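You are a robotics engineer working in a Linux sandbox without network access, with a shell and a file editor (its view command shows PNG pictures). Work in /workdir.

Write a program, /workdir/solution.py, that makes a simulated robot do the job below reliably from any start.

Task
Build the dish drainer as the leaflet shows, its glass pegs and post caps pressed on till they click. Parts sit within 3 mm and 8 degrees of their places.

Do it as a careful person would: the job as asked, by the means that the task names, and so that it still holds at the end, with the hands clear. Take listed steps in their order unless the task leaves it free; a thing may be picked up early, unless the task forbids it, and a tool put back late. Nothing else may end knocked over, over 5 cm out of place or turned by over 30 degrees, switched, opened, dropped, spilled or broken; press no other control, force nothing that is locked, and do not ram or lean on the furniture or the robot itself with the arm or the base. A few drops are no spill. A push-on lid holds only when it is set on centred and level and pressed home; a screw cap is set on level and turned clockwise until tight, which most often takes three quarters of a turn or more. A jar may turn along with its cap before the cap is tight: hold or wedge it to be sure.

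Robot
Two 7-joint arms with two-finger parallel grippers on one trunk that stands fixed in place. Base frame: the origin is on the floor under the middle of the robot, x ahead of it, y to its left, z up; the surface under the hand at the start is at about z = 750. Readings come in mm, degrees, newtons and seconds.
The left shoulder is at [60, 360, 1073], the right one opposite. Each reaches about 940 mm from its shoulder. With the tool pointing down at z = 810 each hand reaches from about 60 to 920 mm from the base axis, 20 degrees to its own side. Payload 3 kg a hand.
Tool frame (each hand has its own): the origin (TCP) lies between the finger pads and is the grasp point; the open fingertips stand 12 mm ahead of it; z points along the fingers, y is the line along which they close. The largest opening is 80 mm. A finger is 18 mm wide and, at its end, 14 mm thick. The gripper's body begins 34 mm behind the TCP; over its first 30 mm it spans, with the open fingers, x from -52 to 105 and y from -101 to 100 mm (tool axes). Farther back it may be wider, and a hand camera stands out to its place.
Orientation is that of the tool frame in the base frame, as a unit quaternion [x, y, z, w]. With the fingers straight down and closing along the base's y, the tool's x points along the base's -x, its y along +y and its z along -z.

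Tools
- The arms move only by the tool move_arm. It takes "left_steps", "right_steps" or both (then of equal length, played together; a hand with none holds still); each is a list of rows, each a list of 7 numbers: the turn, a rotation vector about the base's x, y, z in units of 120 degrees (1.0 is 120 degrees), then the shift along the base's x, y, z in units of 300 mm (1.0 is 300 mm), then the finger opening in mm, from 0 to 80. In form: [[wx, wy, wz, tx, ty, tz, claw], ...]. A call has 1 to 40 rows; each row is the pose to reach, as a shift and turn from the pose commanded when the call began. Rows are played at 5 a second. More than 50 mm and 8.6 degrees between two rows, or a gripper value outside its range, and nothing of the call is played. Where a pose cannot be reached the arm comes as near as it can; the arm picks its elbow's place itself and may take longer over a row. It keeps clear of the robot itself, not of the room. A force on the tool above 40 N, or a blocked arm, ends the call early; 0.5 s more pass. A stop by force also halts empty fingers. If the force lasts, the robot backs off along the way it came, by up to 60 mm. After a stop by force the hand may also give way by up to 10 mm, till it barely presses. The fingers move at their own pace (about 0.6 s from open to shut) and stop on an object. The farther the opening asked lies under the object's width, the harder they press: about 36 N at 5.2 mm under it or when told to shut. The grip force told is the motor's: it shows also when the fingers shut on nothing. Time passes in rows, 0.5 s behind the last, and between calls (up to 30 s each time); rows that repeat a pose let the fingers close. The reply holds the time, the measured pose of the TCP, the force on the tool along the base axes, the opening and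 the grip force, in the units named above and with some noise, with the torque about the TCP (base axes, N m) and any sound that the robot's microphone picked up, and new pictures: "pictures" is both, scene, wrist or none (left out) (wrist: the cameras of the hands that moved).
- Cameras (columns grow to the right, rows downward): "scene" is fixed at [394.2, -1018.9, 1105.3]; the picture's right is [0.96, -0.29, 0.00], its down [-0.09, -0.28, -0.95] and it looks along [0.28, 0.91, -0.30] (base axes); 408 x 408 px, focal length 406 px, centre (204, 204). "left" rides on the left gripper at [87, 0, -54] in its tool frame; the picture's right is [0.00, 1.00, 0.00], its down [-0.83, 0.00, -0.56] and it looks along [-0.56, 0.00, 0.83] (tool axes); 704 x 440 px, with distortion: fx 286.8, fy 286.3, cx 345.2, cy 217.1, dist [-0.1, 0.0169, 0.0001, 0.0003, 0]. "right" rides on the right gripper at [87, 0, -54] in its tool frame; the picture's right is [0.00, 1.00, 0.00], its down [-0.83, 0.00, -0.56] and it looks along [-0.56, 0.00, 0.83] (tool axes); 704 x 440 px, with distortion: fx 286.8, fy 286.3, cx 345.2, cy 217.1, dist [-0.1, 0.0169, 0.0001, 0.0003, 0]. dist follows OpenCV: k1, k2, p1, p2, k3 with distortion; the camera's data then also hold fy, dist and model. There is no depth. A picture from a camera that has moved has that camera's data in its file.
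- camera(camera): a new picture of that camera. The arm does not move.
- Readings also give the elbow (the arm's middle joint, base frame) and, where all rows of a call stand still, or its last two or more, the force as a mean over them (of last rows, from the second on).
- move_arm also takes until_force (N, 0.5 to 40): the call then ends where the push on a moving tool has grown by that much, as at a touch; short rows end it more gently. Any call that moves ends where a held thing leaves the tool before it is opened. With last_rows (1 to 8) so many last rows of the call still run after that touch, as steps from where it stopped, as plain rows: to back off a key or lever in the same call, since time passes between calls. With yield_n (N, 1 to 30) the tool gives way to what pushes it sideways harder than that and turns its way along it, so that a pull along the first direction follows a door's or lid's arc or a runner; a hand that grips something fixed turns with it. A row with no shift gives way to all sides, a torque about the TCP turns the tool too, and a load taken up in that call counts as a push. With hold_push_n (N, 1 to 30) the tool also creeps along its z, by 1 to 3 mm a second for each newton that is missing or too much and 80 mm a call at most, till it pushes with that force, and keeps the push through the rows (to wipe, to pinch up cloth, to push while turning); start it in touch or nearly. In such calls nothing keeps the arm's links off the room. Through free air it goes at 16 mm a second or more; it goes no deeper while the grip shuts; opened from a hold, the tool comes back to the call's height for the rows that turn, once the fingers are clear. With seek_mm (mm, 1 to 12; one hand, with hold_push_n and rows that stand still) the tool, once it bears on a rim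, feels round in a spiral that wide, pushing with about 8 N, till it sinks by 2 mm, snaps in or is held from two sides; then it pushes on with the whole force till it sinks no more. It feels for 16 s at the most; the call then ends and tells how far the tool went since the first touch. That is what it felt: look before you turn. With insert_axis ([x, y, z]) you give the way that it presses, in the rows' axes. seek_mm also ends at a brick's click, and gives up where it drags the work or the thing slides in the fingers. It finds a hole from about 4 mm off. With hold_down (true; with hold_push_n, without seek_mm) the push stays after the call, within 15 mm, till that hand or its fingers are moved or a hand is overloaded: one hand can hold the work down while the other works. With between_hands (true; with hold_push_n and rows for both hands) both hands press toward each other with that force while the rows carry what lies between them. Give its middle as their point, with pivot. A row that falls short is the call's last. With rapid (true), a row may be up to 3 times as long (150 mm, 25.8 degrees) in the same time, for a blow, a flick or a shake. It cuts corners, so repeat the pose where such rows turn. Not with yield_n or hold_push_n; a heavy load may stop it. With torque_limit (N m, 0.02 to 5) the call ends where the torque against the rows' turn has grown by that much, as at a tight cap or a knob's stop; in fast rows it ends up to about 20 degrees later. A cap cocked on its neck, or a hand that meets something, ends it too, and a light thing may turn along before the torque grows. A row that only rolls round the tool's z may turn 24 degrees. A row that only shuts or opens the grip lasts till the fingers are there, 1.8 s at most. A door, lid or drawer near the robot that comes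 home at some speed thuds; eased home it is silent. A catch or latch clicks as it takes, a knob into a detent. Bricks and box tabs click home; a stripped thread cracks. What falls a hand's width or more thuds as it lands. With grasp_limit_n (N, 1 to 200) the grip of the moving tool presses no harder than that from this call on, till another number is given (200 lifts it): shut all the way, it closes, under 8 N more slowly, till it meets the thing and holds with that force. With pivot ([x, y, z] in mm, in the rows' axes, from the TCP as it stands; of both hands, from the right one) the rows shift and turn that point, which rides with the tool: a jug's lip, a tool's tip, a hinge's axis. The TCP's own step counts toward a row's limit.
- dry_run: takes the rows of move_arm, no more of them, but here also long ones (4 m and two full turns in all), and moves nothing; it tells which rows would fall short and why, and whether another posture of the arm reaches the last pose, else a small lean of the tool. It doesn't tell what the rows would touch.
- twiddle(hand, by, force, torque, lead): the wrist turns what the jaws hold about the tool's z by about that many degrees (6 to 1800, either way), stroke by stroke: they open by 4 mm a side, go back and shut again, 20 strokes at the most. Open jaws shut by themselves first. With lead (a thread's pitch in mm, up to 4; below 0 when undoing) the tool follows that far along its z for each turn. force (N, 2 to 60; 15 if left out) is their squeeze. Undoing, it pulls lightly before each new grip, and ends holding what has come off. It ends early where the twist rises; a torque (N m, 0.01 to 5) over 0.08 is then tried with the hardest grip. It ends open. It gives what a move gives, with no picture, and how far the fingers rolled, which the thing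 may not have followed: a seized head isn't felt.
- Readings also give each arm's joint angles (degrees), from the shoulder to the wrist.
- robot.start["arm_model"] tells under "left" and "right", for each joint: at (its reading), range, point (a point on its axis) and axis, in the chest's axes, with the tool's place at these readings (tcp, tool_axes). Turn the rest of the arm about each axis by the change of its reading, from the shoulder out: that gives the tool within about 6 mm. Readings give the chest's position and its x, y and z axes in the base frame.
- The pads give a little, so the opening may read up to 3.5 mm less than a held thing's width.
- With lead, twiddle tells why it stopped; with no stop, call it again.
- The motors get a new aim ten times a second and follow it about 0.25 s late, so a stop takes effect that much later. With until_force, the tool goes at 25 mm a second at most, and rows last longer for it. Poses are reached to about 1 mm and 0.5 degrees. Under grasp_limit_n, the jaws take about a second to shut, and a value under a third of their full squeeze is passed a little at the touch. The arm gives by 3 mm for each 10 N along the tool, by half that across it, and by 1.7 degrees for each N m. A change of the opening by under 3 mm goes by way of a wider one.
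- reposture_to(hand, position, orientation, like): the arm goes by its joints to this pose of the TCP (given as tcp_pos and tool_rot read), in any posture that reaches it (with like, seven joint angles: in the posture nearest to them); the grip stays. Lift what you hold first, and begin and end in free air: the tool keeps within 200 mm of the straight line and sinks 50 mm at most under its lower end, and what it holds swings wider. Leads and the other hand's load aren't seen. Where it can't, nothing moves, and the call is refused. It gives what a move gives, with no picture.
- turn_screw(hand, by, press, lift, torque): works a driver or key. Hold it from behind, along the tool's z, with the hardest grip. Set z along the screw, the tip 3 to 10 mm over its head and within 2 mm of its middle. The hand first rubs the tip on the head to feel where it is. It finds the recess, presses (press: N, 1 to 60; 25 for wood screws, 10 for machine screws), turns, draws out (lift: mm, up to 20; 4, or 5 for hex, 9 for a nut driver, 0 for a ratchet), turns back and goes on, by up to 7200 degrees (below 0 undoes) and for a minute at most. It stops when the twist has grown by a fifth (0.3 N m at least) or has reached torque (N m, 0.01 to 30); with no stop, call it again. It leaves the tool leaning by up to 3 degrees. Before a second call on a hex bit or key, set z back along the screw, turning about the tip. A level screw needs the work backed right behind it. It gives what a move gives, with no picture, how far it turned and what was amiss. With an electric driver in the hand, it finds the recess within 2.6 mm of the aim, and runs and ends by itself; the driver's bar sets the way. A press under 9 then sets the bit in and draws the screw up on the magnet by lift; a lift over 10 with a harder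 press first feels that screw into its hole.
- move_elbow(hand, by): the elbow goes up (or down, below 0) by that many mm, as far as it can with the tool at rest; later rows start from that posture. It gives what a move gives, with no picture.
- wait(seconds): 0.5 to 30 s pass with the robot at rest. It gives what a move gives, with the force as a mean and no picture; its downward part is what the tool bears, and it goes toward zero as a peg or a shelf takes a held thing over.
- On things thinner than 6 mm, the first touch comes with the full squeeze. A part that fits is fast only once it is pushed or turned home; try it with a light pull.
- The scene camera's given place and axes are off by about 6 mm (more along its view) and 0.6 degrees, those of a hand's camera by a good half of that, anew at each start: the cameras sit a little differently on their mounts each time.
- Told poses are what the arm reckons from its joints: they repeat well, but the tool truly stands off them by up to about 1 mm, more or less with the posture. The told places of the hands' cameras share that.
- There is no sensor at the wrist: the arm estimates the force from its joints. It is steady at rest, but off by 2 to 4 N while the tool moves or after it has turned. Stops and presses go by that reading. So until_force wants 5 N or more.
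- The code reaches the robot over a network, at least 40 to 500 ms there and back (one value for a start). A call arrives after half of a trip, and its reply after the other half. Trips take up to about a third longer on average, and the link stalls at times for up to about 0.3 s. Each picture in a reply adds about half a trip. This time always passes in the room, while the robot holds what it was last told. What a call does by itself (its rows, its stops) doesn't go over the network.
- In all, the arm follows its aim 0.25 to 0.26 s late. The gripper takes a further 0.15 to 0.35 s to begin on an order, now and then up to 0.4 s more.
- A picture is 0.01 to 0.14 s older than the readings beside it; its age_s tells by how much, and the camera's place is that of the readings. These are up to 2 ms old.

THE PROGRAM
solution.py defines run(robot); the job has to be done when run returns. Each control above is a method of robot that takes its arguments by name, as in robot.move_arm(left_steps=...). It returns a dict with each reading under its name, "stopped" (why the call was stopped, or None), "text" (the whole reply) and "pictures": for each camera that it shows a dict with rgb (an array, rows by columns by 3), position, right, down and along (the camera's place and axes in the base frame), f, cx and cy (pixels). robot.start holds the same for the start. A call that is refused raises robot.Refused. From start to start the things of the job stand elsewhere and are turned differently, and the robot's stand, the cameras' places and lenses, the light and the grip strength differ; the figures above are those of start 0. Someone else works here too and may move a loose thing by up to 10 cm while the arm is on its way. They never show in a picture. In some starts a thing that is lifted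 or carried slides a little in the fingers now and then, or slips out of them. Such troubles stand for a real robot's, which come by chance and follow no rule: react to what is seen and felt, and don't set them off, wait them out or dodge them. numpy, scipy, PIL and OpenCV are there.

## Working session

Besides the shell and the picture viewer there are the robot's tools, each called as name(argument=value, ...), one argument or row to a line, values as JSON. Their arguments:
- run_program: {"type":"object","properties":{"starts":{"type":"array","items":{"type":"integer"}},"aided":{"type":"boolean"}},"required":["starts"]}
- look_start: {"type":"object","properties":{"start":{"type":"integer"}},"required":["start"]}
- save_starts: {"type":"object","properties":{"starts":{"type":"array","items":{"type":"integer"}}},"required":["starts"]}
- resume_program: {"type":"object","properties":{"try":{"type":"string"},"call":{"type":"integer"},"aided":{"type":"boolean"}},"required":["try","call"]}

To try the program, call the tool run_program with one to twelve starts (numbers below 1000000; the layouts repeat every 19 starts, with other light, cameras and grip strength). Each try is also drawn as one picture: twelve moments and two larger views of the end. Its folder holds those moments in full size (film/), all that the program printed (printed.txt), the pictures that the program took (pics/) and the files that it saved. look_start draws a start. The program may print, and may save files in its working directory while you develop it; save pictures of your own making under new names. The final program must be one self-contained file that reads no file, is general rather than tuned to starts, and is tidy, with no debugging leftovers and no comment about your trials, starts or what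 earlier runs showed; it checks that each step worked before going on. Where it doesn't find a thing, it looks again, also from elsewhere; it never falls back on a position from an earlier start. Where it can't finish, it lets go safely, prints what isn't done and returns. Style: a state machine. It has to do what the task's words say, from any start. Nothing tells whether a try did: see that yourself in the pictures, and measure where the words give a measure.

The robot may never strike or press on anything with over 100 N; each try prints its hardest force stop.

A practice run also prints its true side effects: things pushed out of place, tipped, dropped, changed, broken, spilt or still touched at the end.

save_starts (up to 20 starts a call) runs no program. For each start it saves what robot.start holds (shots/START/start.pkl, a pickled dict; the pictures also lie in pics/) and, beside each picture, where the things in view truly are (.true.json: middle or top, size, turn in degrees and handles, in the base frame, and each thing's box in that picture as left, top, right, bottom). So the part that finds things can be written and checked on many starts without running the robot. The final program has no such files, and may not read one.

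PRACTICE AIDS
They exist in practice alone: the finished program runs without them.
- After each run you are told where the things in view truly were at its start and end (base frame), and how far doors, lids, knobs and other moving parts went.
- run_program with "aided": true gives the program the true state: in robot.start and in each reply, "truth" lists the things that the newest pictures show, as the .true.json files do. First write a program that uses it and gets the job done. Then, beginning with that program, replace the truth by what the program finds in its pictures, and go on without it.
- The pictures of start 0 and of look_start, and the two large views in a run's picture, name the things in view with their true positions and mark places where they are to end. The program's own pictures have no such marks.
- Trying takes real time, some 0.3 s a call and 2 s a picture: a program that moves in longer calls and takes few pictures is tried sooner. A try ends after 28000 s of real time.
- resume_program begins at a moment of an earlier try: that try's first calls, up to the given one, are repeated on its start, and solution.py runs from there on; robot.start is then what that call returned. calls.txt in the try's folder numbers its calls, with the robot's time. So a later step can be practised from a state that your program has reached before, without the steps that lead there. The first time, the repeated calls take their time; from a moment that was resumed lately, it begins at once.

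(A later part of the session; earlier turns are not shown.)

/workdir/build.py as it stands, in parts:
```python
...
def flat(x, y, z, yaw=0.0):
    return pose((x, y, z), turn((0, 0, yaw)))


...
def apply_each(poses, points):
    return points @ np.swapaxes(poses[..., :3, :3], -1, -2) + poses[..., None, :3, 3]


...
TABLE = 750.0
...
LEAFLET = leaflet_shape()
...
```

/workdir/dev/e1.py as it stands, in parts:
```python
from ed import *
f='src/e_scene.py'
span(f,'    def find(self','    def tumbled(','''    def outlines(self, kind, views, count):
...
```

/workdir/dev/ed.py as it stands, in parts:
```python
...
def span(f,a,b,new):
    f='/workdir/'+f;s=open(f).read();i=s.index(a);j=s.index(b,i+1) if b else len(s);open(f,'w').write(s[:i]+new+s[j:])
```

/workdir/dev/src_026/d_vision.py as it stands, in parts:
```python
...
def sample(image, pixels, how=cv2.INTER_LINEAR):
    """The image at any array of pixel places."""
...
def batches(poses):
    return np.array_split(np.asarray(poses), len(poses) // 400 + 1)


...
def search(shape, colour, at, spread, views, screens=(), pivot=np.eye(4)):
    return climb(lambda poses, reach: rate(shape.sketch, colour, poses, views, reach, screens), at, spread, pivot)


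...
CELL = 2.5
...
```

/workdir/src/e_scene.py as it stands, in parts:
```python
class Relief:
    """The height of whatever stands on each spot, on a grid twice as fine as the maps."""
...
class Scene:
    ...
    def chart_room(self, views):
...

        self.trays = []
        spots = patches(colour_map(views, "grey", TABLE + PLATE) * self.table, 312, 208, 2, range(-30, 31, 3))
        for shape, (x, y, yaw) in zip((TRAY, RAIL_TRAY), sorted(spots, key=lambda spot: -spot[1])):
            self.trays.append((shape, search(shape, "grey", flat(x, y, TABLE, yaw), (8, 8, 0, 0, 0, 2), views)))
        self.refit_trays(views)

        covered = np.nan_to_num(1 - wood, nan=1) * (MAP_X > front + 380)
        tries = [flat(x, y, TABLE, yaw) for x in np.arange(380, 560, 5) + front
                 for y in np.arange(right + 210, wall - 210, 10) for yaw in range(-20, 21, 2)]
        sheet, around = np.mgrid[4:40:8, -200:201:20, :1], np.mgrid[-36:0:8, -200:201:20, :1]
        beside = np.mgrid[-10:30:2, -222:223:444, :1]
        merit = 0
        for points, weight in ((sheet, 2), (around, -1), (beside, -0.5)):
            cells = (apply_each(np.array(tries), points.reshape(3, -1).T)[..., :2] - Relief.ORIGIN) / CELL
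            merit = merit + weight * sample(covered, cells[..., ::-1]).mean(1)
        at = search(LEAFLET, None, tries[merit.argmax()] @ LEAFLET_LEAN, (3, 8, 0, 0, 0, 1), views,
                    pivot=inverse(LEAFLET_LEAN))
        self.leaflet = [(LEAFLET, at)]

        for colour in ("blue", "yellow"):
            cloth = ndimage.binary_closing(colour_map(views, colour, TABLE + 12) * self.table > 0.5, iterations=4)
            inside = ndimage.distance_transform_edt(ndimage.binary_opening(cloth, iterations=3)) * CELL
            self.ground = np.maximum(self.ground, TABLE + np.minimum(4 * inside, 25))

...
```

```bash
cd /workdir && cat mk.sh; sed -n 55,90p dev/hook.py | cut -c1-220; ./mk.sh final && python dev/lint.py; awk 'length>120' solution.py; wc -l solution.py; grep -n "note" solution.py | head; cp -r src dev/src_027
```

```text
#!/bin/bash
cd /workdir
if [ "$1" = final ]; then cat src/*.py | grep -v -E '^\s+self\.(note|tried|quality) = ' > solution.py; else cat src/*.py dev/hook.py > solution.py; fi
python -c "import ast;ast.parse(open('solution.py').read())"
for _s in State:
    if _s is not State.DONE:_wrap(_s.name.lower())
_sb=Job.setback
import builtins
def print(*a): _log('SAID',*[str(x)[:110] for x in a])
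def _sb2(j,w,s): return _sb(j,w,s)
Job.setback=_sb2
INJECT={};TCAP=3600;STOP=None
def _inject(j):
    global SEARCHES,MOST_TRANSFERS
    SEARCHES=1
    rng=np.random.default_rng(int(abs(sum(j.robot.start['left_tcp_pos'])+np.asarray(j.robot.start['pictures']['left']['rgb']).sum())))
    todo=[(k,int(n)+1) for k,s in STEPS for n in rng.permutation(len(s))[:int(rng.random()+INJECT.get(k.name.split()[0 if k in RAILS else 1],0))]]
    _log('INJECT',[(k.name,n) for k,n in todo]);skipped=[];carry,finish,seats=Job.carry,Job.finish,Scene.open_seats
    Scene.open_seats=lambda s,k:[] if k in skipped else seats(s,k)
    def carry2(j):
        if j.plan.seat is None or (j.kind,len(j.scene.open_seats(j.kind))) not in todo:return carry(j)
        todo.remove((j.kind,len(j.scene.open_seats(j.kind))));a=j.arm;j.now='inject';path=a.path([a.at,*j.route(a,j.over_goal(j.kind.depth+HOVER))],30)
        a.play(path[:int(rng.integers(3,len(path)))]);_log('SAID INJECTED',j.kind.name,j.held[:3,3]);a.open(a.width+6);a.play([a.at]*4);raise Dropped
    def finish2(j):
        due=next((k for k in KINDS if j.scene.open_seats(k)),None)
        if due not in(HOOP,PEG,CUP) or j.plan and j.arm.held_width:return finish(j)
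        _log('SAID SKIPPED',due.name);skipped.append(due);j.setbacks=j.dead_ends=j.transfers=0;return State.CHOOSE
    Job.carry,Job.finish=carry2,finish2
def run(robot):
    j=Job(robot);_J.append(j)
    if INJECT:_inject(j)
    try:j.run()
    except Exception:_log(traceback.format_exc());builtins.print(traceback.format_exc()[-300:])
    finally:
        _SF.close();builtins.print('rss',resource.getrusage(0).ru_maxrss//1024,'cpu %.0f'%time.process_time(),'pics',len(_SH),'fitted',len(j.scene.fitted),'setbacks',j.setbacks)
unused []
undefined {'trouble'}
2870 solution.py
877:    """Place a camera on its tool from where the open fingertips show, and note its colour of the wood."""
```

run_program(
  starts=[240,241,242,243,244,245,246,247,248,249,250,251],
)

```text
start 240: the program ran to its end; ended at 1115 s after 580 calls; force stops 2, the hardest at 40 N; side effects: none; picture: runs/027_start240/film.png
truly, at the start (base frame, mm): drainer base middle [630.0, 147.0, 766.0], turned -90.0 degrees; plate hoop middle [487.0, 413.0, 795.0], turned -6.0 degrees; plate hoop middle [532.0, 408.0, 795.0], turned -6.0 degrees; plate hoop middle [577.0, 403.0, 795.0], turned -6.0 degrees; plate hoop middle [621.0, 398.0, 795.0], turned -6.0 degrees; plate hoop middle [666.0, 393.0, 795.0], turned -6.0 degrees; cutlery cup middle [600.0, 629.0, 776.0], turned -18.0 degrees; corner post middle [497.0, 519.0, 817.0], turned 84.0 degrees; corner post middle [549.0, 513.0, 817.0], turned 84.0 degrees; corner post middle [600.0, 507.0, 817.0], turned 84.0 degrees; corner post middle [652.0, 501.0, 817.0], turned 84.0 degrees; long rail middle [605.0, -61.0, 772.0], turned 0.0 degrees; short rail middle [479.0, -245.0, 764.0], turned 28.0 degrees; long rail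 middle [628.0, -113.0, 772.0], turned -4.0 degrees; short rail middle [599.0, -308.0, 761.0], turned -159.0 degrees; glass peg middle [704.0, 496.0, 798.0], turned 84.0 degrees
truly, at the end (base frame, mm): drainer base middle [667.0, 116.0, 766.0], turned -89.0 degrees; plate hoop middle [486.0, 396.0, 801.0], turned -6.0 degrees; plate hoop middle [666.0, 211.0, 797.0], turned -89.0 degrees; plate hoop middle [667.0, 178.0, 797.0], turned -89.0 degrees; plate hoop middle [667.0, 145.0, 797.0], turned -89.0 degrees; plate hoop middle [667.0, 112.0, 797.0], turned -89.0 degrees; cutlery cup middle [474.0, 221.0, 776.0], turned 143.0 degrees; corner post middle [497.0, 519.0, 817.0], turned 84.0 degrees; corner post middle [549.0, 513.0, 817.0], turned 84.0 degrees; corner post middle [600.0, 507.0, 817.0], turned 84.0 degrees; corner post middle [652.0, 501.0, 817.0], turned 84.0 degrees; long rail middle [815.0, -144.0, 756.0], turned -105.0 degrees; short rail middle [479.0, -245.0, 764.0], turned 28.0 degrees; long rail middle [628.0, -113.0, 772.0], turned -4.0 degrees; short rail middle [599.0, -308.0, 761.0], turned -159.0 degrees; glass peg middle [704.0, 496.0, 798.0], turned 84.0 degrees
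Setback: the drainer is not where it was
Setback: stopped in row 9 (left hand): the force on the tool passed its limit at 40 N (the readings are from after the stop); the commanded pose is now the measured one
Setback: stopped in row 5 (left hand): the force on the tool passed its limit at 40 N (the readings are from after the stop); the commanded pose is now the measured one
Setback: the left hand met something
Setback: the way of the plate hoop is not free
Setback: the plate hoop stopped 15 mm above its seat
Setback: the plate hoop stopped 15 mm above its seat
Setback: the plate hoop stopped 15 mm above its seat
Setback: the plate hoop stopped 15 mm above its seat
Setback: the plate hoop does not go in
Setback: the left hand met something
Setback: the left hand met something
Setback: the left hand met something
Setback: the way of the plate hoop is not free
Setback: the left hand met something
Setback: the left hand met something
Setback: the left hand met something
Setback: the way of the plate hoop is not free
Setback: a plate hoop is not where it was seen
Setback: the left hand met something
Setback: the left hand met something
Setback: the left hand met something
Setback: the way of the plate hoop is not free
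Setback: the plate hoop stopped 14 mm above its seat
Setback: the plate hoop stopped 16 mm above its seat
Setback: the plate hoop stopped 15 mm above its seat
Setback: the plate hoop stopped 15 mm above its seat
Setback: the plate hoop does not go in
Setback: the left hand met something
Setback: the left hand met something
Not done: fitting 1 x plate hoop, fitting 2 x glass peg, fitting 1 x cutlery cup, fitting 4 x corner post, fitting 2 x long rail, fitting 2 x short rail, fitting 4 x post cap.

start 241: the program ran to its end; ended at 1143 s after 588 calls; force stops 0; side effects: none; picture: runs/027_start241/film.png
truly, at the start (base frame, mm): drainer base middle [649.0, -4.0, 766.0], turned -91.0 degrees; plate hoop middle [506.0, 231.0, 795.0], turned 5.0 degrees; plate hoop middle [551.0, 235.0, 795.0], turned 5.0 degrees; plate hoop middle [596.0, 238.0, 795.0], turned 5.0 degrees; plate hoop middle [641.0, 242.0, 795.0], turned 5.0 degrees; plate hoop middle [686.0, 246.0, 795.0], turned 5.0 degrees; cutlery cup middle [477.0, 88.0, 794.0], turned 27.0 degrees; corner post middle [496.0, 337.0, 817.0], turned 95.0 degrees; corner post middle [548.0, 341.0, 817.0], turned 95.0 degrees; corner post middle [600.0, 345.0, 817.0], turned 95.0 degrees; corner post middle [651.0, 349.0, 817.0], turned 95.0 degrees; long rail middle [553.0, -198.0, 772.0], turned -3.0 degrees; short rail middle [526.0, -317.0, 772.0], turned -93.0 degrees; long rail middle [590.0, -262.0, 772.0], turned -3.0 degrees; short rail middle [493.0, -421.0, 761.0], turned 62.0 degrees; glass peg middle [703.0, 353.0, 798.0], turned 95.0 degrees
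truly, at the end (base frame, mm): drainer base middle [649.0, -4.0, 766.0], turned -91.0 degrees; plate hoop middle [648.0, -43.0, 797.0], turned 89.0 degrees; plate hoop middle [649.0, -9.0, 797.0], turned -91.0 degrees; plate hoop middle [649.0, 24.0, 797.0], turned 89.0 degrees; plate hoop middle [650.0, 57.0, 797.0], turned -91.0 degrees; plate hoop middle [652.0, 89.0, 797.0], turned -91.0 degrees; cutlery cup middle [673.0, -94.0, 804.0], turned -1.0 degrees; corner post middle [728.0, 126.0, 819.0], turned 58.0 degrees; corner post middle [569.0, -134.0, 819.0], turned 134.0 degrees; corner post middle [576.0, 129.0, 819.0], turned 133.0 degrees; corner post middle [722.0, -138.0, 819.0], turned 178.0 degrees; long rail middle [725.0, -6.0, 851.0], turned 88.0 degrees; short rail middle [646.0, -136.0, 863.0], turned -92.0 degrees; long rail middle [573.0, -2.0, 851.0], turned 89.0 degrees; short rail middle [652.0, 128.0, 863.0], turned -91.0 degrees; glass peg middle [607.0, -75.0, 800.0], turned -62.0 degrees
The dish drainer is built.

start 242: the program ran to its end; ended at 1204 s after 656 calls; force stops 0; side effects: none; picture: runs/027_start242/film.png
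truly, at the start (base frame, mm): drainer base middle [636.0, 5.0, 766.0], turned 90.0 degrees; plate hoop middle [535.0, 238.0, 795.0], turned 0.0 degrees; plate hoop middle [580.0, 238.0, 795.0], turned 0.0 degrees; plate hoop middle [625.0, 238.0, 795.0], turned 0.0 degrees; plate hoop middle [670.0, 238.0, 795.0], turned 0.0 degrees; plate hoop middle [715.0, 238.0, 795.0], turned 0.0 degrees; cutlery cup middle [570.0, 474.0, 794.0], turned -31.0 degrees; corner post middle [533.0, 344.0, 817.0], turned 90.0 degrees; corner post middle [585.0, 344.0, 817.0], turned 90.0 degrees; corner post middle [637.0, 344.0, 817.0], turned 90.0 degrees; corner post middle [689.0, 344.0, 817.0], turned 90.0 degrees; long rail middle [636.0, -200.0, 772.0], turned -2.0 degrees; short rail middle [615.0, -304.0, 772.0], turned -82.0 degrees; long rail middle [634.0, -252.0, 772.0], turned -2.0 degrees; short rail middle [577.0, -458.0, 760.0], turned 22.0 degrees; glass peg middle [741.0, 343.0, 798.0], turned 90.0 degrees
truly, at the end (base frame, mm): drainer base middle [636.0, 5.0, 766.0], turned 90.0 degrees; plate hoop middle [635.0, -89.0, 797.0], turned 90.0 degrees; plate hoop middle [635.0, -56.0, 797.0], turned -90.0 degrees; plate hoop middle [636.0, -23.0, 797.0], turned 90.0 degrees; plate hoop middle [637.0, 43.0, 797.0], turned -90.0 degrees; plate hoop middle [636.0, 10.0, 797.0], turned 90.0 degrees; cutlery cup middle [611.0, 94.0, 804.0], turned 107.0 degrees; corner post middle [560.0, -126.0, 819.0], turned 29.0 degrees; corner post middle [713.0, 136.0, 819.0], turned 30.0 degrees; corner post middle [561.0, 138.0, 819.0], turned 31.0 degrees; corner post middle [712.0, -127.0, 819.0], turned 164.0 degrees; long rail middle [561.0, 6.0, 851.0], turned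 90.0 degrees; short rail middle [636.0, -126.0, 863.0], turned -90.0 degrees; long rail middle [713.0, 4.0, 851.0], turned 90.0 degrees; short rail middle [636.0, 137.0, 863.0], turned 90.0 degrees; glass peg middle [677.0, 111.0, 800.0], turned -45.0 degrees
Setback: the plate hoop slipped out of the fingers
The dish drainer is built.

start 243: the program ran to its end; ended at 1426 s after 611 calls; force stops 0; side effects: none; picture: runs/027_start243/film.png
truly, at the start (base frame, mm): drainer base middle [676.0, -11.0, 766.0], turned -94.0 degrees; plate hoop middle [537.0, 256.0, 795.0], turned -5.0 degrees; plate hoop middle [582.0, 252.0, 795.0], turned -5.0 degrees; plate hoop middle [627.0, 249.0, 795.0], turned -5.0 degrees; plate hoop middle [672.0, 245.0, 795.0], turned -5.0 degrees; plate hoop middle [716.0, 242.0, 795.0], turned -5.0 degrees; cutlery cup middle [787.0, 269.0, 802.0], turned 90.0 degrees; corner post middle [544.0, 362.0, 817.0], turned 85.0 degrees; corner post middle [595.0, 358.0, 817.0], turned 85.0 degrees; corner post middle [647.0, 353.0, 817.0], turned 85.0 degrees; corner post middle [699.0, 349.0, 817.0], turned 85.0 degrees; long rail middle [586.0, -232.0, 772.0], turned 7.0 degrees; short rail middle [665.0, -389.0, 770.0], turned 66.0 degrees; long rail middle [640.0, -288.0, 772.0], turned 0.0 degrees; short rail middle [526.0, -475.0, 766.0], turned -3.0 degrees; glass peg middle [751.0, 345.0, 798.0], turned 85.0 degrees
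truly, at the end (base frame, mm): drainer base middle [676.0, -11.0, 766.0], turned -94.0 degrees; plate hoop middle [683.0, 82.0, 797.0], turned 86.0 degrees; plate hoop middle [681.0, 50.0, 797.0], turned 86.0 degrees; plate hoop middle [677.0, 17.0, 797.0], turned -94.0 degrees; plate hoop middle [675.0, -15.0, 797.0], turned -94.0 degrees; plate hoop middle [673.0, -49.0, 797.0], turned -94.0 degrees; cutlery cup middle [696.0, -101.0, 804.0], turned 54.0 degrees; corner post middle [590.0, -137.0, 819.0], turned 118.0 degrees; corner post middle [761.0, 115.0, 819.0], turned 41.0 degrees; corner post middle [610.0, 126.0, 819.0], turned 56.0 degrees; corner post middle [742.0, -148.0, 819.0], turned -169.0 degrees; long rail middle [751.0, -17.0, 851.0], turned 85.0 degrees; short rail middle [685.0, 121.0, 863.0], turned -94.0 degrees; long rail middle [599.0, -6.0, 851.0], turned 86.0 degrees; short rail middle [666.0, -143.0, 863.0], turned -94.0 degrees; glass peg middle [628.0, -114.0, 800.0], turned -19.0 degrees
Setback: a cutlery cup has been moved
Setback: the corner post slipped out of the fingers
The dish drainer is built.

start 244: the program ran to its end; ended at 1346 s after 592 calls; force stops 0; side effects: none; picture: runs/027_start244/film.png
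truly, at the start (base frame, mm): drainer base middle [698.0, 87.0, 766.0], turned -168.0 degrees; plate hoop middle [527.0, 297.0, 795.0], turned 0.0 degrees; plate hoop middle [572.0, 297.0, 795.0], turned 0.0 degrees; plate hoop middle [617.0, 297.0, 795.0], turned 0.0 degrees; plate hoop middle [662.0, 297.0, 795.0], turned 0.0 degrees; plate hoop middle [707.0, 297.0, 795.0], turned 0.0 degrees; cutlery cup middle [796.0, 287.0, 802.0], turned -143.0 degrees; corner post middle [525.0, 403.0, 817.0], turned 90.0 degrees; corner post middle [577.0, 403.0, 817.0], turned 90.0 degrees; corner post middle [629.0, 403.0, 817.0], turned 90.0 degrees; corner post middle [681.0, 403.0, 817.0], turned 90.0 degrees; long rail middle [655.0, -161.0, 772.0], turned 0.0 degrees; short rail middle [498.0, -277.0, 764.0], turned -177.0 degrees; long rail middle [723.0, -212.0, 772.0], turned 174.0 degrees; short rail middle [563.0, -383.0, 762.0], turned -2.0 degrees; glass peg middle [733.0, 403.0, 798.0], turned 90.0 degrees
truly, at the end (base frame, mm): drainer base middle [698.0, 87.0, 766.0], turned -168.0 degrees; plate hoop middle [661.0, 79.0, 797.0], turned -168.0 degrees; plate hoop middle [693.0, 86.0, 797.0], turned -168.0 degrees; plate hoop middle [725.0, 93.0, 797.0], turned -168.0 degrees; plate hoop middle [757.0, 100.0, 797.0], turned -168.0 degrees; plate hoop middle [789.0, 107.0, 797.0], turned -168.0 degrees; cutlery cup middle [617.0, 43.0, 804.0], turned 159.0 degrees; corner post middle [843.0, 41.0, 819.0], turned -168.0 degrees; corner post middle [811.0, 189.0, 819.0], turned -152.0 degrees; corner post middle [552.0, 134.0, 819.0], turned 58.0 degrees; corner post middle [584.0, -15.0, 819.0], turned -18.0 degrees; long rail middle [682.0, 162.0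, 851.0], turned -168.0 degrees; short rail middle [826.0, 115.0, 863.0], turned -168.0 degrees; long rail middle [714.0, 13.0, 851.0], turned -168.0 degrees; short rail middle [568.0, 59.0, 863.0], turned 12.0 degrees; glass peg middle [619.0, 111.0, 800.0], turned -109.0 degrees
Setback: post cap: it has moved
The dish drainer is built.

start 245: the program ran to its end; ended at 1312 s after 652 calls; force stops 0; side effects: none; picture: runs/027_start245/film.png
truly, at the start (base frame, mm): drainer base middle [534.0, -6.0, 766.0], turned 1.0 degrees; plate hoop middle [385.0, 256.0, 795.0], turned 1.0 degrees; plate hoop middle [430.0, 257.0, 795.0], turned 1.0 degrees; plate hoop middle [475.0, 258.0, 795.0], turned 1.0 degrees; plate hoop middle [520.0, 259.0, 795.0], turned 1.0 degrees; plate hoop middle [565.0, 260.0, 795.0], turned 1.0 degrees; cutlery cup middle [671.0, 170.0, 794.0], turned 87.0 degrees; corner post middle [381.0, 362.0, 817.0], turned 91.0 degrees; corner post middle [433.0, 363.0, 817.0], turned 91.0 degrees; corner post middle [485.0, 364.0, 817.0], turned 91.0 degrees; corner post middle [537.0, 365.0, 817.0], turned 91.0 degrees; long rail middle [524.0, -170.0, 756.0], turned -178.0 degrees; short rail middle [435.0, -434.0, 756.0], turned -99.0 degrees; long rail middle [555.0, -261.0, 772.0], turned 0.0 degrees; short rail middle [390.0, -331.0, 772.0], turned 102.0 degrees; glass peg middle [589.0, 367.0, 798.0], turned 91.0 degrees
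truly, at the end (base frame, mm): drainer base middle [537.0, -5.0, 766.0], turned 1.0 degrees; plate hoop middle [444.0, -8.0, 797.0], turned -179.0 degrees; plate hoop middle [510.0, -6.0, 797.0], turned -179.0 degrees; plate hoop middle [477.0, -7.0, 797.0], turned -179.0 degrees; plate hoop middle [543.0, -5.0, 797.0], turned -179.0 degrees; plate hoop middle [576.0, -4.0, 797.0], turned -179.0 degrees; cutlery cup middle [625.0, 23.0, 804.0], turned -167.0 degrees; corner post middle [672.0, -78.0, 819.0], turned 106.0 degrees; corner post middle [404.0, 68.0, 819.0], turned 151.0 degrees; corner post middle [407.0, -84.0, 819.0], turned 151.0 degrees; corner post middle [668.0, 74.0, 819.0], turned 16.0 degrees; long rail middle [540.0, -81.0, 851.0], turned -179.0 degrees; short rail middle [670.0, -2.0, 863.0], turned 1.0 degrees; long rail middle [536.0, 70.0, 851.0], turned 1.0 degrees; short rail middle [405.0, -7.0, 863.0], turned -179.0 degrees; glass peg middle [644.0, -43.0, 800.0], turned -59.0 degrees
Setback: post cap: it has moved
Setback: a post cap is not where it was seen
The dish drainer is built.

start 246: the program ran to its end; ended at 1767 s after 876 calls; force stops 1, the hardest at 40 N; side effects: none; picture: runs/027_start246/film.png
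truly, at the start (base frame, mm): drainer base middle [627.0, 143.0, 766.0], turned -90.0 degrees; plate hoop middle [479.0, 382.0, 795.0], turned -1.0 degrees; plate hoop middle [524.0, 381.0, 795.0], turned -1.0 degrees; plate hoop middle [569.0, 381.0, 795.0], turned -1.0 degrees; plate hoop middle [614.0, 380.0, 795.0], turned -1.0 degrees; plate hoop middle [659.0, 380.0, 795.0], turned -1.0 degrees; cutlery cup middle [471.0, 140.0, 794.0], turned 143.0 degrees; corner post middle [478.0, 488.0, 817.0], turned 89.0 degrees; corner post middle [530.0, 487.0, 817.0], turned 89.0 degrees; corner post middle [582.0, 487.0, 817.0], turned 89.0 degrees; corner post middle [634.0, 486.0, 817.0], turned 89.0 degrees; long rail middle [598.0, -57.0, 772.0], turned -4.0 degrees; short rail middle [531.0, -163.0, 772.0], turned -94.0 degrees; long rail middle [595.0, -109.0, 772.0], turned -4.0 degrees; short rail middle [590.0, -314.0, 764.0], turned -170.0 degrees; glass peg middle [686.0, 486.0, 798.0], turned 89.0 degrees
truly, at the end (base frame, mm): drainer base middle [627.0, 143.0, 766.0], turned -90.0 degrees; plate hoop middle [627.0, 238.0, 797.0], turned -90.0 degrees; plate hoop middle [627.0, 204.0, 797.0], turned -90.0 degrees; plate hoop middle [626.0, 171.0, 797.0], turned -90.0 degrees; plate hoop middle [627.0, 139.0, 797.0], turned -90.0 degrees; plate hoop middle [627.0, 105.0, 797.0], turned -90.0 degrees; cutlery cup middle [653.0, 55.0, 804.0], turned 97.0 degrees; corner post middle [550.0, 275.0, 819.0], turned -90.0 degrees; corner post middle [702.0, 11.0, 819.0], turned 15.0 degrees; corner post middle [551.0, 11.0, 819.0], turned -108.0 degrees; corner post middle [702.0, 275.0, 819.0], turned 109.0 degrees; long rail middle [702.0, 144.0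, 851.0], turned 90.0 degrees; short rail middle [626.0, 275.0, 863.0], turned 89.0 degrees; long rail middle [551.0, 143.0, 851.0], turned 90.0 degrees; short rail middle [627.0, 11.0, 863.0], turned 90.0 degrees; glass peg middle [587.0, 71.0, 800.0], turned 0.0 degrees
Setback: the corner post slipped out of the fingers
Setback: corner post: the fingers shut to 17.6 mm
Setback: a corner post lies otherwise than it seemed
Setback: the corner post slipped out of the fingers
Setback: a corner post lies otherwise than it seemed
Setback: the short rail slipped out of the fingers
Setback: the post cap slipped out of the fingers
The dish drainer is built.

start 247: the program ran to its end; ended at 1540 s after 795 calls; force stops 0; side effects: none; picture: runs/027_start247/film.png
truly, at the start (base frame, mm): drainer base middle [669.0, -49.0, 766.0], turned 179.0 degrees; plate hoop middle [527.0, 197.0, 795.0], turned 0.0 degrees; plate hoop middle [572.0, 197.0, 795.0], turned 0.0 degrees; plate hoop middle [617.0, 197.0, 795.0], turned 0.0 degrees; plate hoop middle [662.0, 197.0, 795.0], turned 0.0 degrees; plate hoop middle [707.0, 197.0, 795.0], turned 0.0 degrees; cutlery cup middle [797.0, 248.0, 802.0], turned -2.0 degrees; corner post middle [525.0, 303.0, 817.0], turned 90.0 degrees; corner post middle [577.0, 303.0, 817.0], turned 90.0 degrees; corner post middle [629.0, 303.0, 817.0], turned 90.0 degrees; corner post middle [681.0, 303.0, 817.0], turned 90.0 degrees; long rail middle [654.0, -223.0, 761.0], turned 164.0 degrees; short rail middle [585.0, -381.0, 772.0], turned -91.0 degrees; long rail middle [646.0, -323.0, 772.0], turned -1.0 degrees; short rail middle [569.0, -520.0, 756.0], turned 122.0 degrees; glass peg middle [733.0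, 303.0, 798.0], turned 90.0 degrees
truly, at the end (base frame, mm): drainer base middle [668.0, -48.0, 766.0], turned 179.0 degrees; plate hoop middle [630.0, -47.0, 797.0], turned -1.0 degrees; plate hoop middle [696.0, -48.0, 797.0], turned -1.0 degrees; plate hoop middle [762.0, -48.0, 797.0], turned -1.0 degrees; plate hoop middle [663.0, -48.0, 797.0], turned 0.0 degrees; plate hoop middle [729.0, -49.0, 797.0], turned -1.0 degrees; cutlery cup middle [580.0, -72.0, 804.0], turned -34.0 degrees; corner post middle [537.0, 29.0, 819.0], turned 143.0 degrees; corner post middle [799.0, -125.0, 819.0], turned 46.0 degrees; corner post middle [801.0, 27.0, 819.0], turned 180.0 degrees; corner post middle [535.0, -122.0, 819.0], turned -84.0 degrees; long rail middle [668.0, -124.0, 851.0], turned 180.0 degrees; short rail middle [535.0, -47.0, 863.0], turned -1.0 degrees; long rail middle [669.0, 28.0, 851.0], turned -1.0 degrees; short rail middle [799.0, -48.0, 863.0], turned 179.0 degrees; glass peg middle [562.0, -7.0, 800.0], turned -91.0 degrees
Setback: the corner post slipped out of the fingers
Setback: the corner post slipped out of the fingers
Setback: the corner post slipped out of the fingers
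Setback: the long rail slipped out of the fingers
Setback: the short rail slipped out of the fingers
Setback: stopped in row 5 (left hand): the arm was blocked (forearm on something outside); the commanded pose is now the measured one
Setback: stopped in row 5 (left hand): the arm was blocked (forearm on something outside); the commanded pose is now the measured one
The dish drainer is built.

start 248: the program ran to its end; ended at 1195 s after 629 calls; force stops 0; side effects: none; picture: runs/027_start248/film.png
truly, at the start (base frame, mm): drainer base middle [633.0, 56.0, 766.0], turned -165.0 degrees; plate hoop middle [477.0, 297.0, 795.0], turned 0.0 degrees; plate hoop middle [522.0, 297.0, 795.0], turned 0.0 degrees; plate hoop middle [567.0, 297.0, 795.0], turned 0.0 degrees; plate hoop middle [612.0, 297.0, 795.0], turned 0.0 degrees; plate hoop middle [657.0, 297.0, 795.0], turned 0.0 degrees; cutlery cup middle [798.0, 345.0, 794.0], turned -76.0 degrees; corner post middle [475.0, 403.0, 817.0], turned 90.0 degrees; corner post middle [527.0, 403.0, 817.0], turned 90.0 degrees; corner post middle [579.0, 403.0, 817.0], turned 90.0 degrees; corner post middle [631.0, 403.0, 817.0], turned 90.0 degrees; long rail middle [424.0, -162.0, 756.0], turned 91.0 degrees; short rail middle [540.0, -275.0, 772.0], turned -91.0 degrees; long rail middle [601.0, -218.0, 772.0], turned -1.0 degrees; short rail middle [488.0, -377.0, 756.0], turned 80.0 degrees; glass peg middle [683.0, 403.0, 798.0], turned 90.0 degrees
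truly, at the end (base frame, mm): drainer base middle [633.0, 56.0, 766.0], turned -165.0 degrees; plate hoop middle [597.0, 46.0, 797.0], turned -165.0 degrees; plate hoop middle [628.0, 55.0, 797.0], turned -165.0 degrees; plate hoop middle [660.0, 64.0, 797.0], turned -165.0 degrees; plate hoop middle [724.0, 79.0, 797.0], turned -165.0 degrees; plate hoop middle [692.0, 72.0, 797.0], turned -165.0 degrees; cutlery cup middle [554.0, 9.0, 804.0], turned -130.0 degrees; corner post middle [741.0, 164.0, 819.0], turned -150.0 degrees; corner post middle [486.0, 96.0, 819.0], turned 59.0 degrees; corner post middle [525.0, -51.0, 819.0], turned 135.0 degrees; corner post middle [780.0, 16.0, 819.0], turned 164.0 degrees; long rail middle [614.0, 130.0, 851.0], turned -165.0 degrees; short rail middle [506.0, 22.0, 863.0], turned 15.0 degrees; long rail middle [653.0, -17.0, 851.0], turned 15.0 degrees; short rail middle [761.0, 90.0, 863.0], turned -165.0 degrees; glass peg middle [554.0, 77.0, 800.0], turned 59.0 degrees
The dish drainer is built.

start 249: the program ran to its end; ended at 1517 s after 646 calls; force stops 0; side effects: none; picture: runs/027_start249/film.png
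truly, at the start (base frame, mm): drainer base middle [661.0, -20.0, 766.0], turned 14.0 degrees; plate hoop middle [542.0, 241.0, 795.0], turned -2.0 degrees; plate hoop middle [587.0, 239.0, 795.0], turned -2.0 degrees; plate hoop middle [632.0, 237.0, 795.0], turned -2.0 degrees; plate hoop middle [677.0, 236.0, 795.0], turned -2.0 degrees; plate hoop middle [722.0, 234.0, 795.0], turned -2.0 degrees; cutlery cup middle [589.0, 438.0, 794.0], turned 158.0 degrees; corner post middle [543.0, 347.0, 817.0], turned 88.0 degrees; corner post middle [595.0, 345.0, 817.0], turned 88.0 degrees; corner post middle [647.0, 343.0, 817.0], turned 88.0 degrees; corner post middle [699.0, 341.0, 817.0], turned 88.0 degrees; long rail middle [655.0, -211.0, 772.0], turned 0.0 degrees; short rail middle [595.0, -321.0, 772.0], turned -90.0 degrees; long rail middle [655.0, -263.0, 772.0], turned 0.0 degrees; short rail middle [536.0, -444.0, 761.0], turned 132.0 degrees; glass peg middle [751.0, 339.0, 798.0], turned 88.0 degrees
truly, at the end (base frame, mm): drainer base middle [661.0, -20.0, 766.0], turned 14.0 degrees; plate hoop middle [602.0, -35.0, 797.0], turned -167.0 degrees; plate hoop middle [634.0, -27.0, 797.0], turned -166.0 degrees; plate hoop middle [571.0, -42.0, 797.0], turned -166.0 degrees; plate hoop middle [666.0, -19.0, 797.0], turned -166.0 degrees; plate hoop middle [698.0, -11.0, 797.0], turned -166.0 degrees; cutlery cup middle [741.0, 25.0, 804.0], turned 100.0 degrees; corner post middle [515.0, 23.0, 819.0], turned 28.0 degrees; corner post middle [551.0, -125.0, 819.0], turned 164.0 degrees; corner post middle [772.0, 85.0, 819.0], turned 29.0 degrees; corner post middle [807.0, -63.0, 819.0], turned -167.0 degrees; long rail middle [679.0, -94.0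, 851.0], turned 14.0 degrees; short rail middle [790.0, 11.0, 863.0], turned 13.0 degrees; long rail middle [643.0, 54.0, 851.0], turned 14.0 degrees; short rail middle [533.0, -51.0, 863.0], turned -166.0 degrees; glass peg middle [741.0, -42.0, 800.0], turned 104.0 degrees
Setback: cutlery cup: it has moved
Setback: a cutlery cup is not where it was seen
The dish drainer is built.

start 250: the program ran to its end; ended at 1346 s after 620 calls; force stops 0; side effects: none; picture: runs/027_start250/film.png
truly, at the start (base frame, mm): drainer base middle [692.0, 0.0, 766.0], turned -170.0 degrees; plate hoop middle [546.0, 235.0, 795.0], turned 4.0 degrees; plate hoop middle [591.0, 237.0, 795.0], turned 4.0 degrees; plate hoop middle [636.0, 240.0, 795.0], turned 4.0 degrees; plate hoop middle [681.0, 243.0, 795.0], turned 4.0 degrees; plate hoop middle [726.0, 246.0, 795.0], turned 4.0 degrees; cutlery cup middle [642.0, 458.0, 794.0], turned -90.0 degrees; corner post middle [537.0, 340.0, 817.0], turned 94.0 degrees; corner post middle [589.0, 343.0, 817.0], turned 94.0 degrees; corner post middle [641.0, 347.0, 817.0], turned 94.0 degrees; corner post middle [693.0, 350.0, 817.0], turned 94.0 degrees; long rail middle [655.0, -211.0, 772.0], turned 0.0 degrees; short rail middle [546.0, -428.0, 756.0], turned -102.0 degrees; long rail middle [655.0, -263.0, 772.0], turned 0.0 degrees; short rail middle [580.0, -310.0, 772.0], turned 92.0 degrees; glass peg middle [745.0, 353.0, 798.0], turned 94.0 degrees
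truly, at the end (base frame, mm): drainer base middle [692.0, 0.0, 766.0], turned -170.0 degrees; plate hoop middle [719.0, 4.0, 797.0], turned 10.0 degrees; plate hoop middle [752.0, 11.0, 797.0], turned 10.0 degrees; plate hoop middle [687.0, -1.0, 797.0], turned -170.0 degrees; plate hoop middle [654.0, -6.0, 797.0], turned -170.0 degrees; plate hoop middle [784.0, 17.0, 797.0], turned -170.0 degrees; cutlery cup middle [610.0, -41.0, 804.0], turned -164.0 degrees; corner post middle [548.0, 52.0, 819.0], turned 130.0 degrees; corner post middle [575.0, -98.0, 819.0], turned 55.0 degrees; corner post middle [809.0, 98.0, 819.0], turned -170.0 degrees; corner post middle [835.0, -51.0, 819.0], turned -50.0 degrees; long rail middle [705.0, -75.0, 851.0], turned 10.0 degrees; short rail middle [822.0, 23.0, 863.0], turned 10.0 degrees; long rail middle [678.0, 76.0, 851.0], turned -170.0 degrees; short rail middle [561.0, -23.0, 863.0], turned -170.0 degrees; glass peg middle [614.0, 27.0, 800.0], turned 55.0 degrees
The dish drainer is built.

start 251: the program did not end by itself; ended at 35 s after 22 calls; force stops 0; side effects: none; picture: runs/027_start251/film.png
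truly, at the start (base frame, mm): drainer base middle [561.0, -29.0, 766.0], turned 169.0 degrees; plate hoop middle [452.0, 215.0, 795.0], turned 1.0 degrees; plate hoop middle [497.0, 216.0, 795.0], turned 1.0 degrees; plate hoop middle [542.0, 217.0, 795.0], turned 1.0 degrees; plate hoop middle [587.0, 218.0, 795.0], turned 1.0 degrees; plate hoop middle [632.0, 219.0, 795.0], turned 1.0 degrees; cutlery cup middle [434.0, 450.0, 794.0], turned 174.0 degrees; corner post middle [447.0, 321.0, 817.0], turned 91.0 degrees; corner post middle [499.0, 322.0, 817.0], turned 91.0 degrees; corner post middle [551.0, 323.0, 817.0], turned 91.0 degrees; corner post middle [603.0, 325.0, 817.0], turned 91.0 degrees; long rail middle [541.0, -202.0, 772.0], turned -3.0 degrees; short rail middle [497.0, -473.0, 756.0], turned -133.0 degrees; long rail middle [538.0, -254.0, 772.0], turned -3.0 degrees; short rail middle [473.0, -363.0, 772.0], turned -93.0 degrees; glass peg middle [655.0, 326.0, 798.0], turned 91.0 degrees
truly, at the end (base frame, mm): drainer base middle [561.0, -29.0, 766.0], turned 169.0 degrees; plate hoop middle [452.0, 215.0, 795.0], turned 1.0 degrees; plate hoop middle [497.0, 216.0, 795.0], turned 1.0 degrees; plate hoop middle [542.0, 217.0, 795.0], turned 1.0 degrees; plate hoop middle [587.0, 218.0, 795.0], turned 1.0 degrees; plate hoop middle [632.0, 219.0, 795.0], turned 1.0 degrees; cutlery cup middle [434.0, 450.0, 794.0], turned 174.0 degrees; corner post middle [447.0, 321.0, 817.0], turned 91.0 degrees; corner post middle [499.0, 322.0, 817.0], turned 91.0 degrees; corner post middle [551.0, 323.0, 817.0], turned 91.0 degrees; corner post middle [603.0, 325.0, 817.0], turned 91.0 degrees; long rail middle [541.0, -202.0, 772.0], turned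 -3.0 degrees; short rail middle [497.0, -473.0, 756.0], turned -133.0 degrees; long rail middle [538.0, -254.0, 772.0], turned -3.0 degrees; short rail middle [473.0, -363.0, 772.0], turned -93.0 degrees; glass peg middle [655.0, 326.0, 798.0], turned 91.0 degrees
```

```bash
cd /workdir; ls runs/027_start251 runs/027_start251/pics; cat runs/027_start251/printed.txt; cat runs/027_start251/calls.txt | tail -8; echo; head -30 runs/026_start232/calls.txt | tail -12; ls runs/015_start109; tail -3 runs/015_start109/calls.txt; cat runs/015_start109/printed.txt | tail; grep -h rss runs/02[456]*/printed.txt | awk '{print $2}' | sort -n | tr '\n' ' '
```

```text
runs/027_start251:
calls.txt
film
film.png
pics
printed.txt
solution.py

runs/027_start251/pics:
000_left.json
000_left.png
000_right.json
000_right.png
000_scene.json
000_scene.png
005_left.json
005_left.png
007_left.json
007_left.png
010_left.json
010_left.png
012_left.json
012_left.png
017_right.json
017_right.png
020_right.json
020_right.png
022_right.json
022_right.png
025_right.json
025_right.png
15 23.4 s move_arm
16 24.5 s move_arm
17 26.6 s move_arm
18 27.6 s move_arm
19 30.0 s move_arm
20 31.8 s move_arm
21 33.6 s move_arm
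22 35.2 s move_arm

19 34.8 s move_arm
20 36.0 s move_arm
21 38.2 s move_arm
22 40.0 s move_arm
23 71.5 s move_arm
24 72.6 s move_elbow
25 74.6 s move_arm
26 76.3 s move_arm
27 77.4 s move_elbow
28 78.7 s move_arm
29 81.3 s move_arm
30 83.0 s move_arm
calls.txt
film
film.png
log.txt
pics
printed.txt
solution.py
trace.txt
467 1023.7 s move_arm
468 1026.6 s move_arm
469 1028.3 s move_arm
577 585 618 620 620 621 625 625 625 625 626 627 631 632 632 632 632 632 632 632 633 633 634 656 703 705 746 784 791 797 
```

View /workdir/runs/027_start240/film.png

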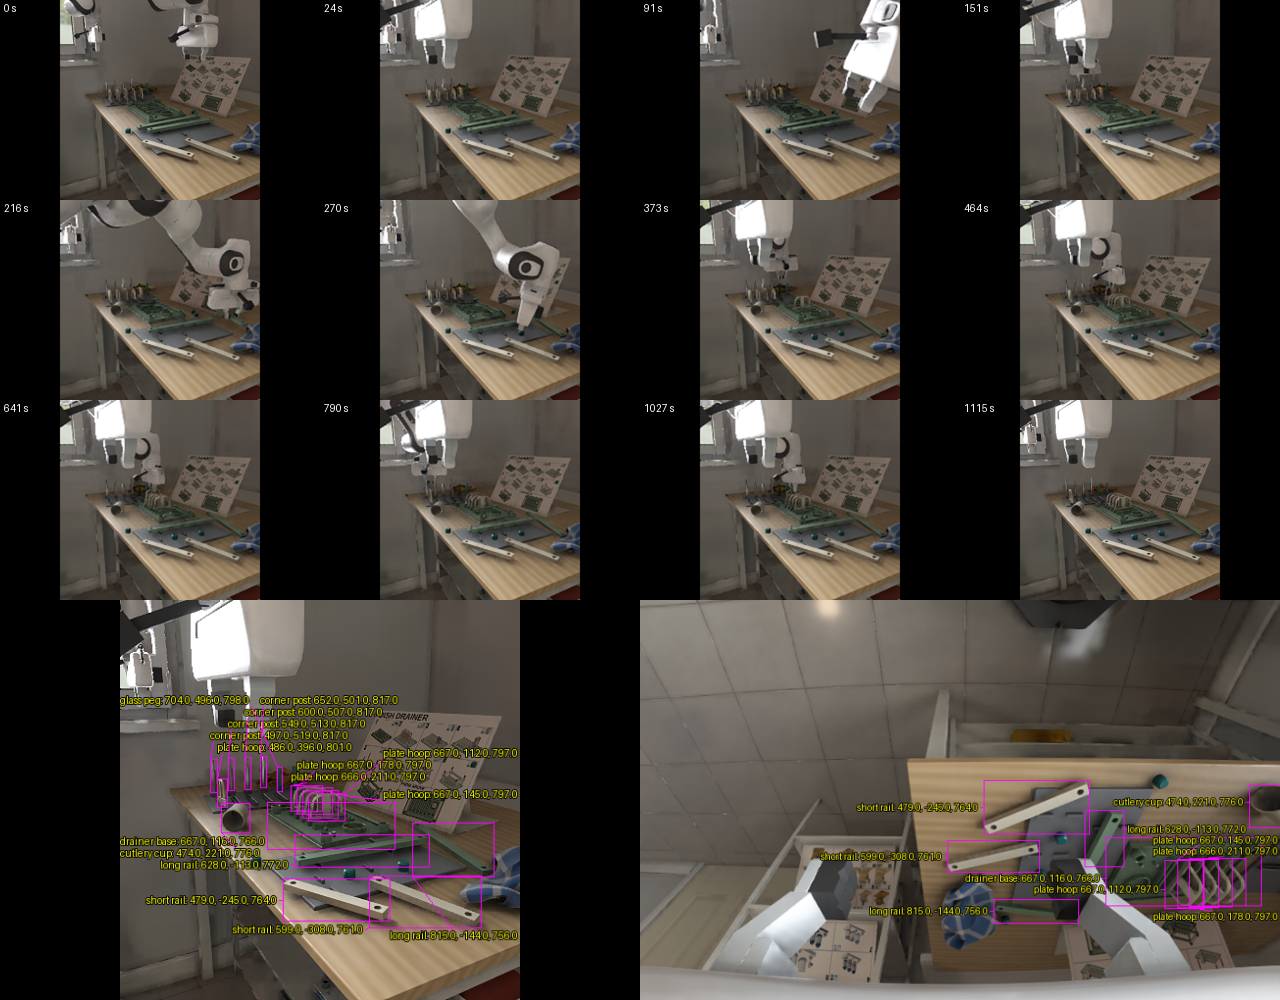

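```bash
cd /workdir/dev && export OMP_NUM_THREADS=1 && cat ../runs/027_start251/pics/005_left.json | head -c 900; echo; sed -n '/^class View/,/def project/p' ../src/d_vision.py; ls -la --time-style=full-iso ../runs/027_start251 ../runs/027_start251/pics ../runs/027_start250/calls.txt ../runs/027_start240/calls.txt | cut -c25- | head -20
```

```text
{"position": [469.8, 119.0, 1070.9], "right": [0.0037, 1.0, 0.0051], "down": [0.9785, -0.0047, 0.2062], "along": [0.2063, 0.0042, -0.9785], "f": 286.8, "cx": 345.2, "cy": 217.1, "fy": 286.3, "dist": [-0.1, 0.0169, 0.0001, 0.0003, 0], "model": "radial", "age_s": 0.052}
class View:
    """One picture of a hand camera, with the pose of the tool that took it and the bodies of the other hand."""

    def __init__(self, camera, picture, tool, opening, screens=()):
        self.camera, self.tool, self.screens = camera, tool, screens
        self.gripper = finger_shape(opening)
        self.gripper.solids.append(HAND.solids[0])
        self.focal = np.array([picture["f"], picture.get("fy", picture["f"])])
        self.centre = np.array([picture["cx"], picture["cy"]]) - 0.5
        self.distortion = picture.get("dist", np.zeros(5))
        rgb = np.asarray(picture["rgb"], np.float32)
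        self.size = np.array(rgb.shape[1::-1])
        self.tone = np.log(cv2.GaussianBlur(rgb, (0, 0), 0.6) / np.float32(np.percentile(rgb, 90) + 1) + 0.3)
        smooth = np.log(cv2.GaussianBlur(rgb, (0, 0), 1.1) + 4)
        self.chroma, self.light = smooth[..., ::2] - smooth[..., 1:2], smooth[..., 1].copy()
        self._colours, self._clear, self._covered = {}, None, (None, None)

    @property
    def eye(self):
        return self.tool @ self.camera.mount

    def colour(self, name):
        """How well each pixel matches a material, from 0 to 1."""
        if name == "shine":
            return self.shine
        if name not in self._colours:
            low, high = np.array(COLOURS[name]).T + self.camera.wood
            inside = np.minimum(self.chroma - low, high - self.chroma).min(-1)
            self._colours[name] = np.clip(0.5 + inside / 0.05, 0, 1).astype(np.float32)
        return self._colours[name]

    @cached_property
    def shine(self):
        """Steel that mirrors the ceiling: grey, and narrower or brighter than a tray."""
        grey = self.colour("grey")
        wide = cv2.morphologyEx(cv2.medianBlur((255 * grey).astype(np.uint8), 9), cv2.MORPH_OPEN, np.ones((31, 31)))
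        gleam = self.light - cv2.medianBlur((40 * self.light).astype(np.uint8), 55) / np.float32(40)
        return grey * np.maximum(cv2.dilate(wide, np.ones((5, 5))) < 100, np.clip(5 * gleam - 0.7, 0, 1))

    def project(self, points):
 12124 1970-01-01 00:00:00.000000000 +0000 ../runs/027_start240/calls.txt
 13064 1970-01-01 00:00:00.000000000 +0000 ../runs/027_start250/calls.txt



nt    4096 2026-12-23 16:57:44.170253494 +0000 .
nt    4096 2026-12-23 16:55:02.378247580 +0000 ..
nt     404 1970-01-01 00:00:00.000000000 +0000 calls.txt
nt    4096 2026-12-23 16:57:43.862253483 +0000 film
nt 1141133 1970-01-01 00:00:00.000000000 +0000 film.png
nt    4096 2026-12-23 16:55:37.113908255 +0000 pics
nt       0 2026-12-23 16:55:01.582247551 +0000 printed.txt
nt  144292 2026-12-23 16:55:01.207780846 +0000 solution.py

s:

   4096 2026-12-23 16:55:37.113908255 +0000 .
   4096 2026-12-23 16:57:44.170253494 +0000 ..
    269 1970-01-01 00:00:00.000000000 +0000 000_left.json
 399938 1970-01-01 00:00:00.000000000 +0000 000_left.png
```

```bash
cd /workdir/dev && export OMP_NUM_THREADS=1; python - <<'E'
from ed import *
span('src/e_scene.py','''        tries = [flat(x, y, TABLE, yaw) for x in np.arange(380, 560, 5) + front''','''        at = search(LEAFLET''','''        tries = np.array([flat(x, y, TABLE, yaw) for x in np.arange(380, 560, 5) + front
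                          for y in np.arange(right + 210, wall - 210, 10) for yaw in range(-20, 21, 2)])
        sheet, around = np.mgrid[4:40:8, -200:201:20, :1], np.mgrid[-36:0:8, -200:201:20, :1]
        beside = np.mgrid[-10:30:2, -222:223:444, :1]
        merit = 0
        for points, weight in ((sheet, 2), (around, -1), (beside, -0.5)):
            spots = (apply_each(batch, points.reshape(3, -1).T)[..., :2] - Relief.ORIGIN for batch in batches(tries))
            merit += weight * np.concatenate([sample(covered, some[..., ::-1] / CELL).mean(1) for some in spots])
''')
E
sed -n '/^def batches/,/^$/p;/^def sample/,/^$/p' ../src/d_vision.py; python picsurvey.py 027_start251 | sed 's/\[.*\]//' | tr '\n' ';'; ls cache/cases cache/rods | head -5; ls ../runs/027_start240/pics/*.png | sed 's/.*\///; s/.png//' | tr '\n' ' '
```

```text
def sample(image, pixels, how=cv2.INTER_LINEAR):
    """The image at any array of pixel places."""
    count = pixels.size // 2
    grid = np.zeros((count // 1024 + 1, 1024, 2), np.float32)
    grid.reshape(-1, 2)[:count] = pixels.reshape(-1, 2)
    values = cv2.remap(image, grid, None, how, borderMode=cv2.BORDER_REPLICATE)
    return values.reshape(-1, *image.shape[2:])[:count].reshape(pixels.shape[:-1] + image.shape[2:])

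def batches(poses):
    return np.array_split(np.asarray(poses), len(poses) // 400 + 1)

start peak 98 now 99 cpu 2;views peak 177 now 178 cpu 2;fingers peak 217 now 176 cpu 3;base peak 223 now 215 cpu 4;cal peak 223 now 215 cpu 4;room peak 291 now 270 cpu 6;plate hoop peak 291 now 270 cpu 6;corner post peak 291 now 270 cpu 7;glass peg peak 291 now 279 cpu 7;long rail peak 300 now 284 cpu 11;short rail peak 306 now 306 cpu 14;cutlery cup peak 306 now 307 cpu 17;post cap peak 311 now 311 cpu 23;True;cache/cases:
015_100_107.pkl
015_100_115.pkl
015_100_26.pkl
015_101_137.pkl
000_left 000_right 000_scene 005_left 008_left 010_left 013_left 018_right 021_right 023_right 026_right 031_left 033_left 036_left 038_left 044_right 046_right 049_right 052_right 057_left 059_left 063_left 072_left 085_right 087_right 090_right 097_right 106_right 108_right 114_right 122_right 134_left 138_left 142_left 150_left 161_left 163_left 168_left 174_left 187_left 191_left 193_left 197_left 204_left 210_left 212_left 214_left 218_left 224_left 233_left 235_left 237_left 240_left 247_left 256_left 258_left 260_left 264_left 270_left 272_left 274_left 276_left 279_left 293_left 301_left 303_left 306_left 313_left 317_right 330_left 333_right 346_left 349_right 365_left 368_right 385_left 389_right 401_left 403_left 406_left 413_left 428_left 437_left 439_left 444_left 451_left 465_left 473_left 475_left 477_left 480_left 482_left 484_left 486_left 488_left 492_left 499_left 513_left 522_left 524_left 527_left 534_left 542_left 545_right 556_left 559_right 573_left 576_right 589_left 593_right 605_left 607_left 610_left 618_left 
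```

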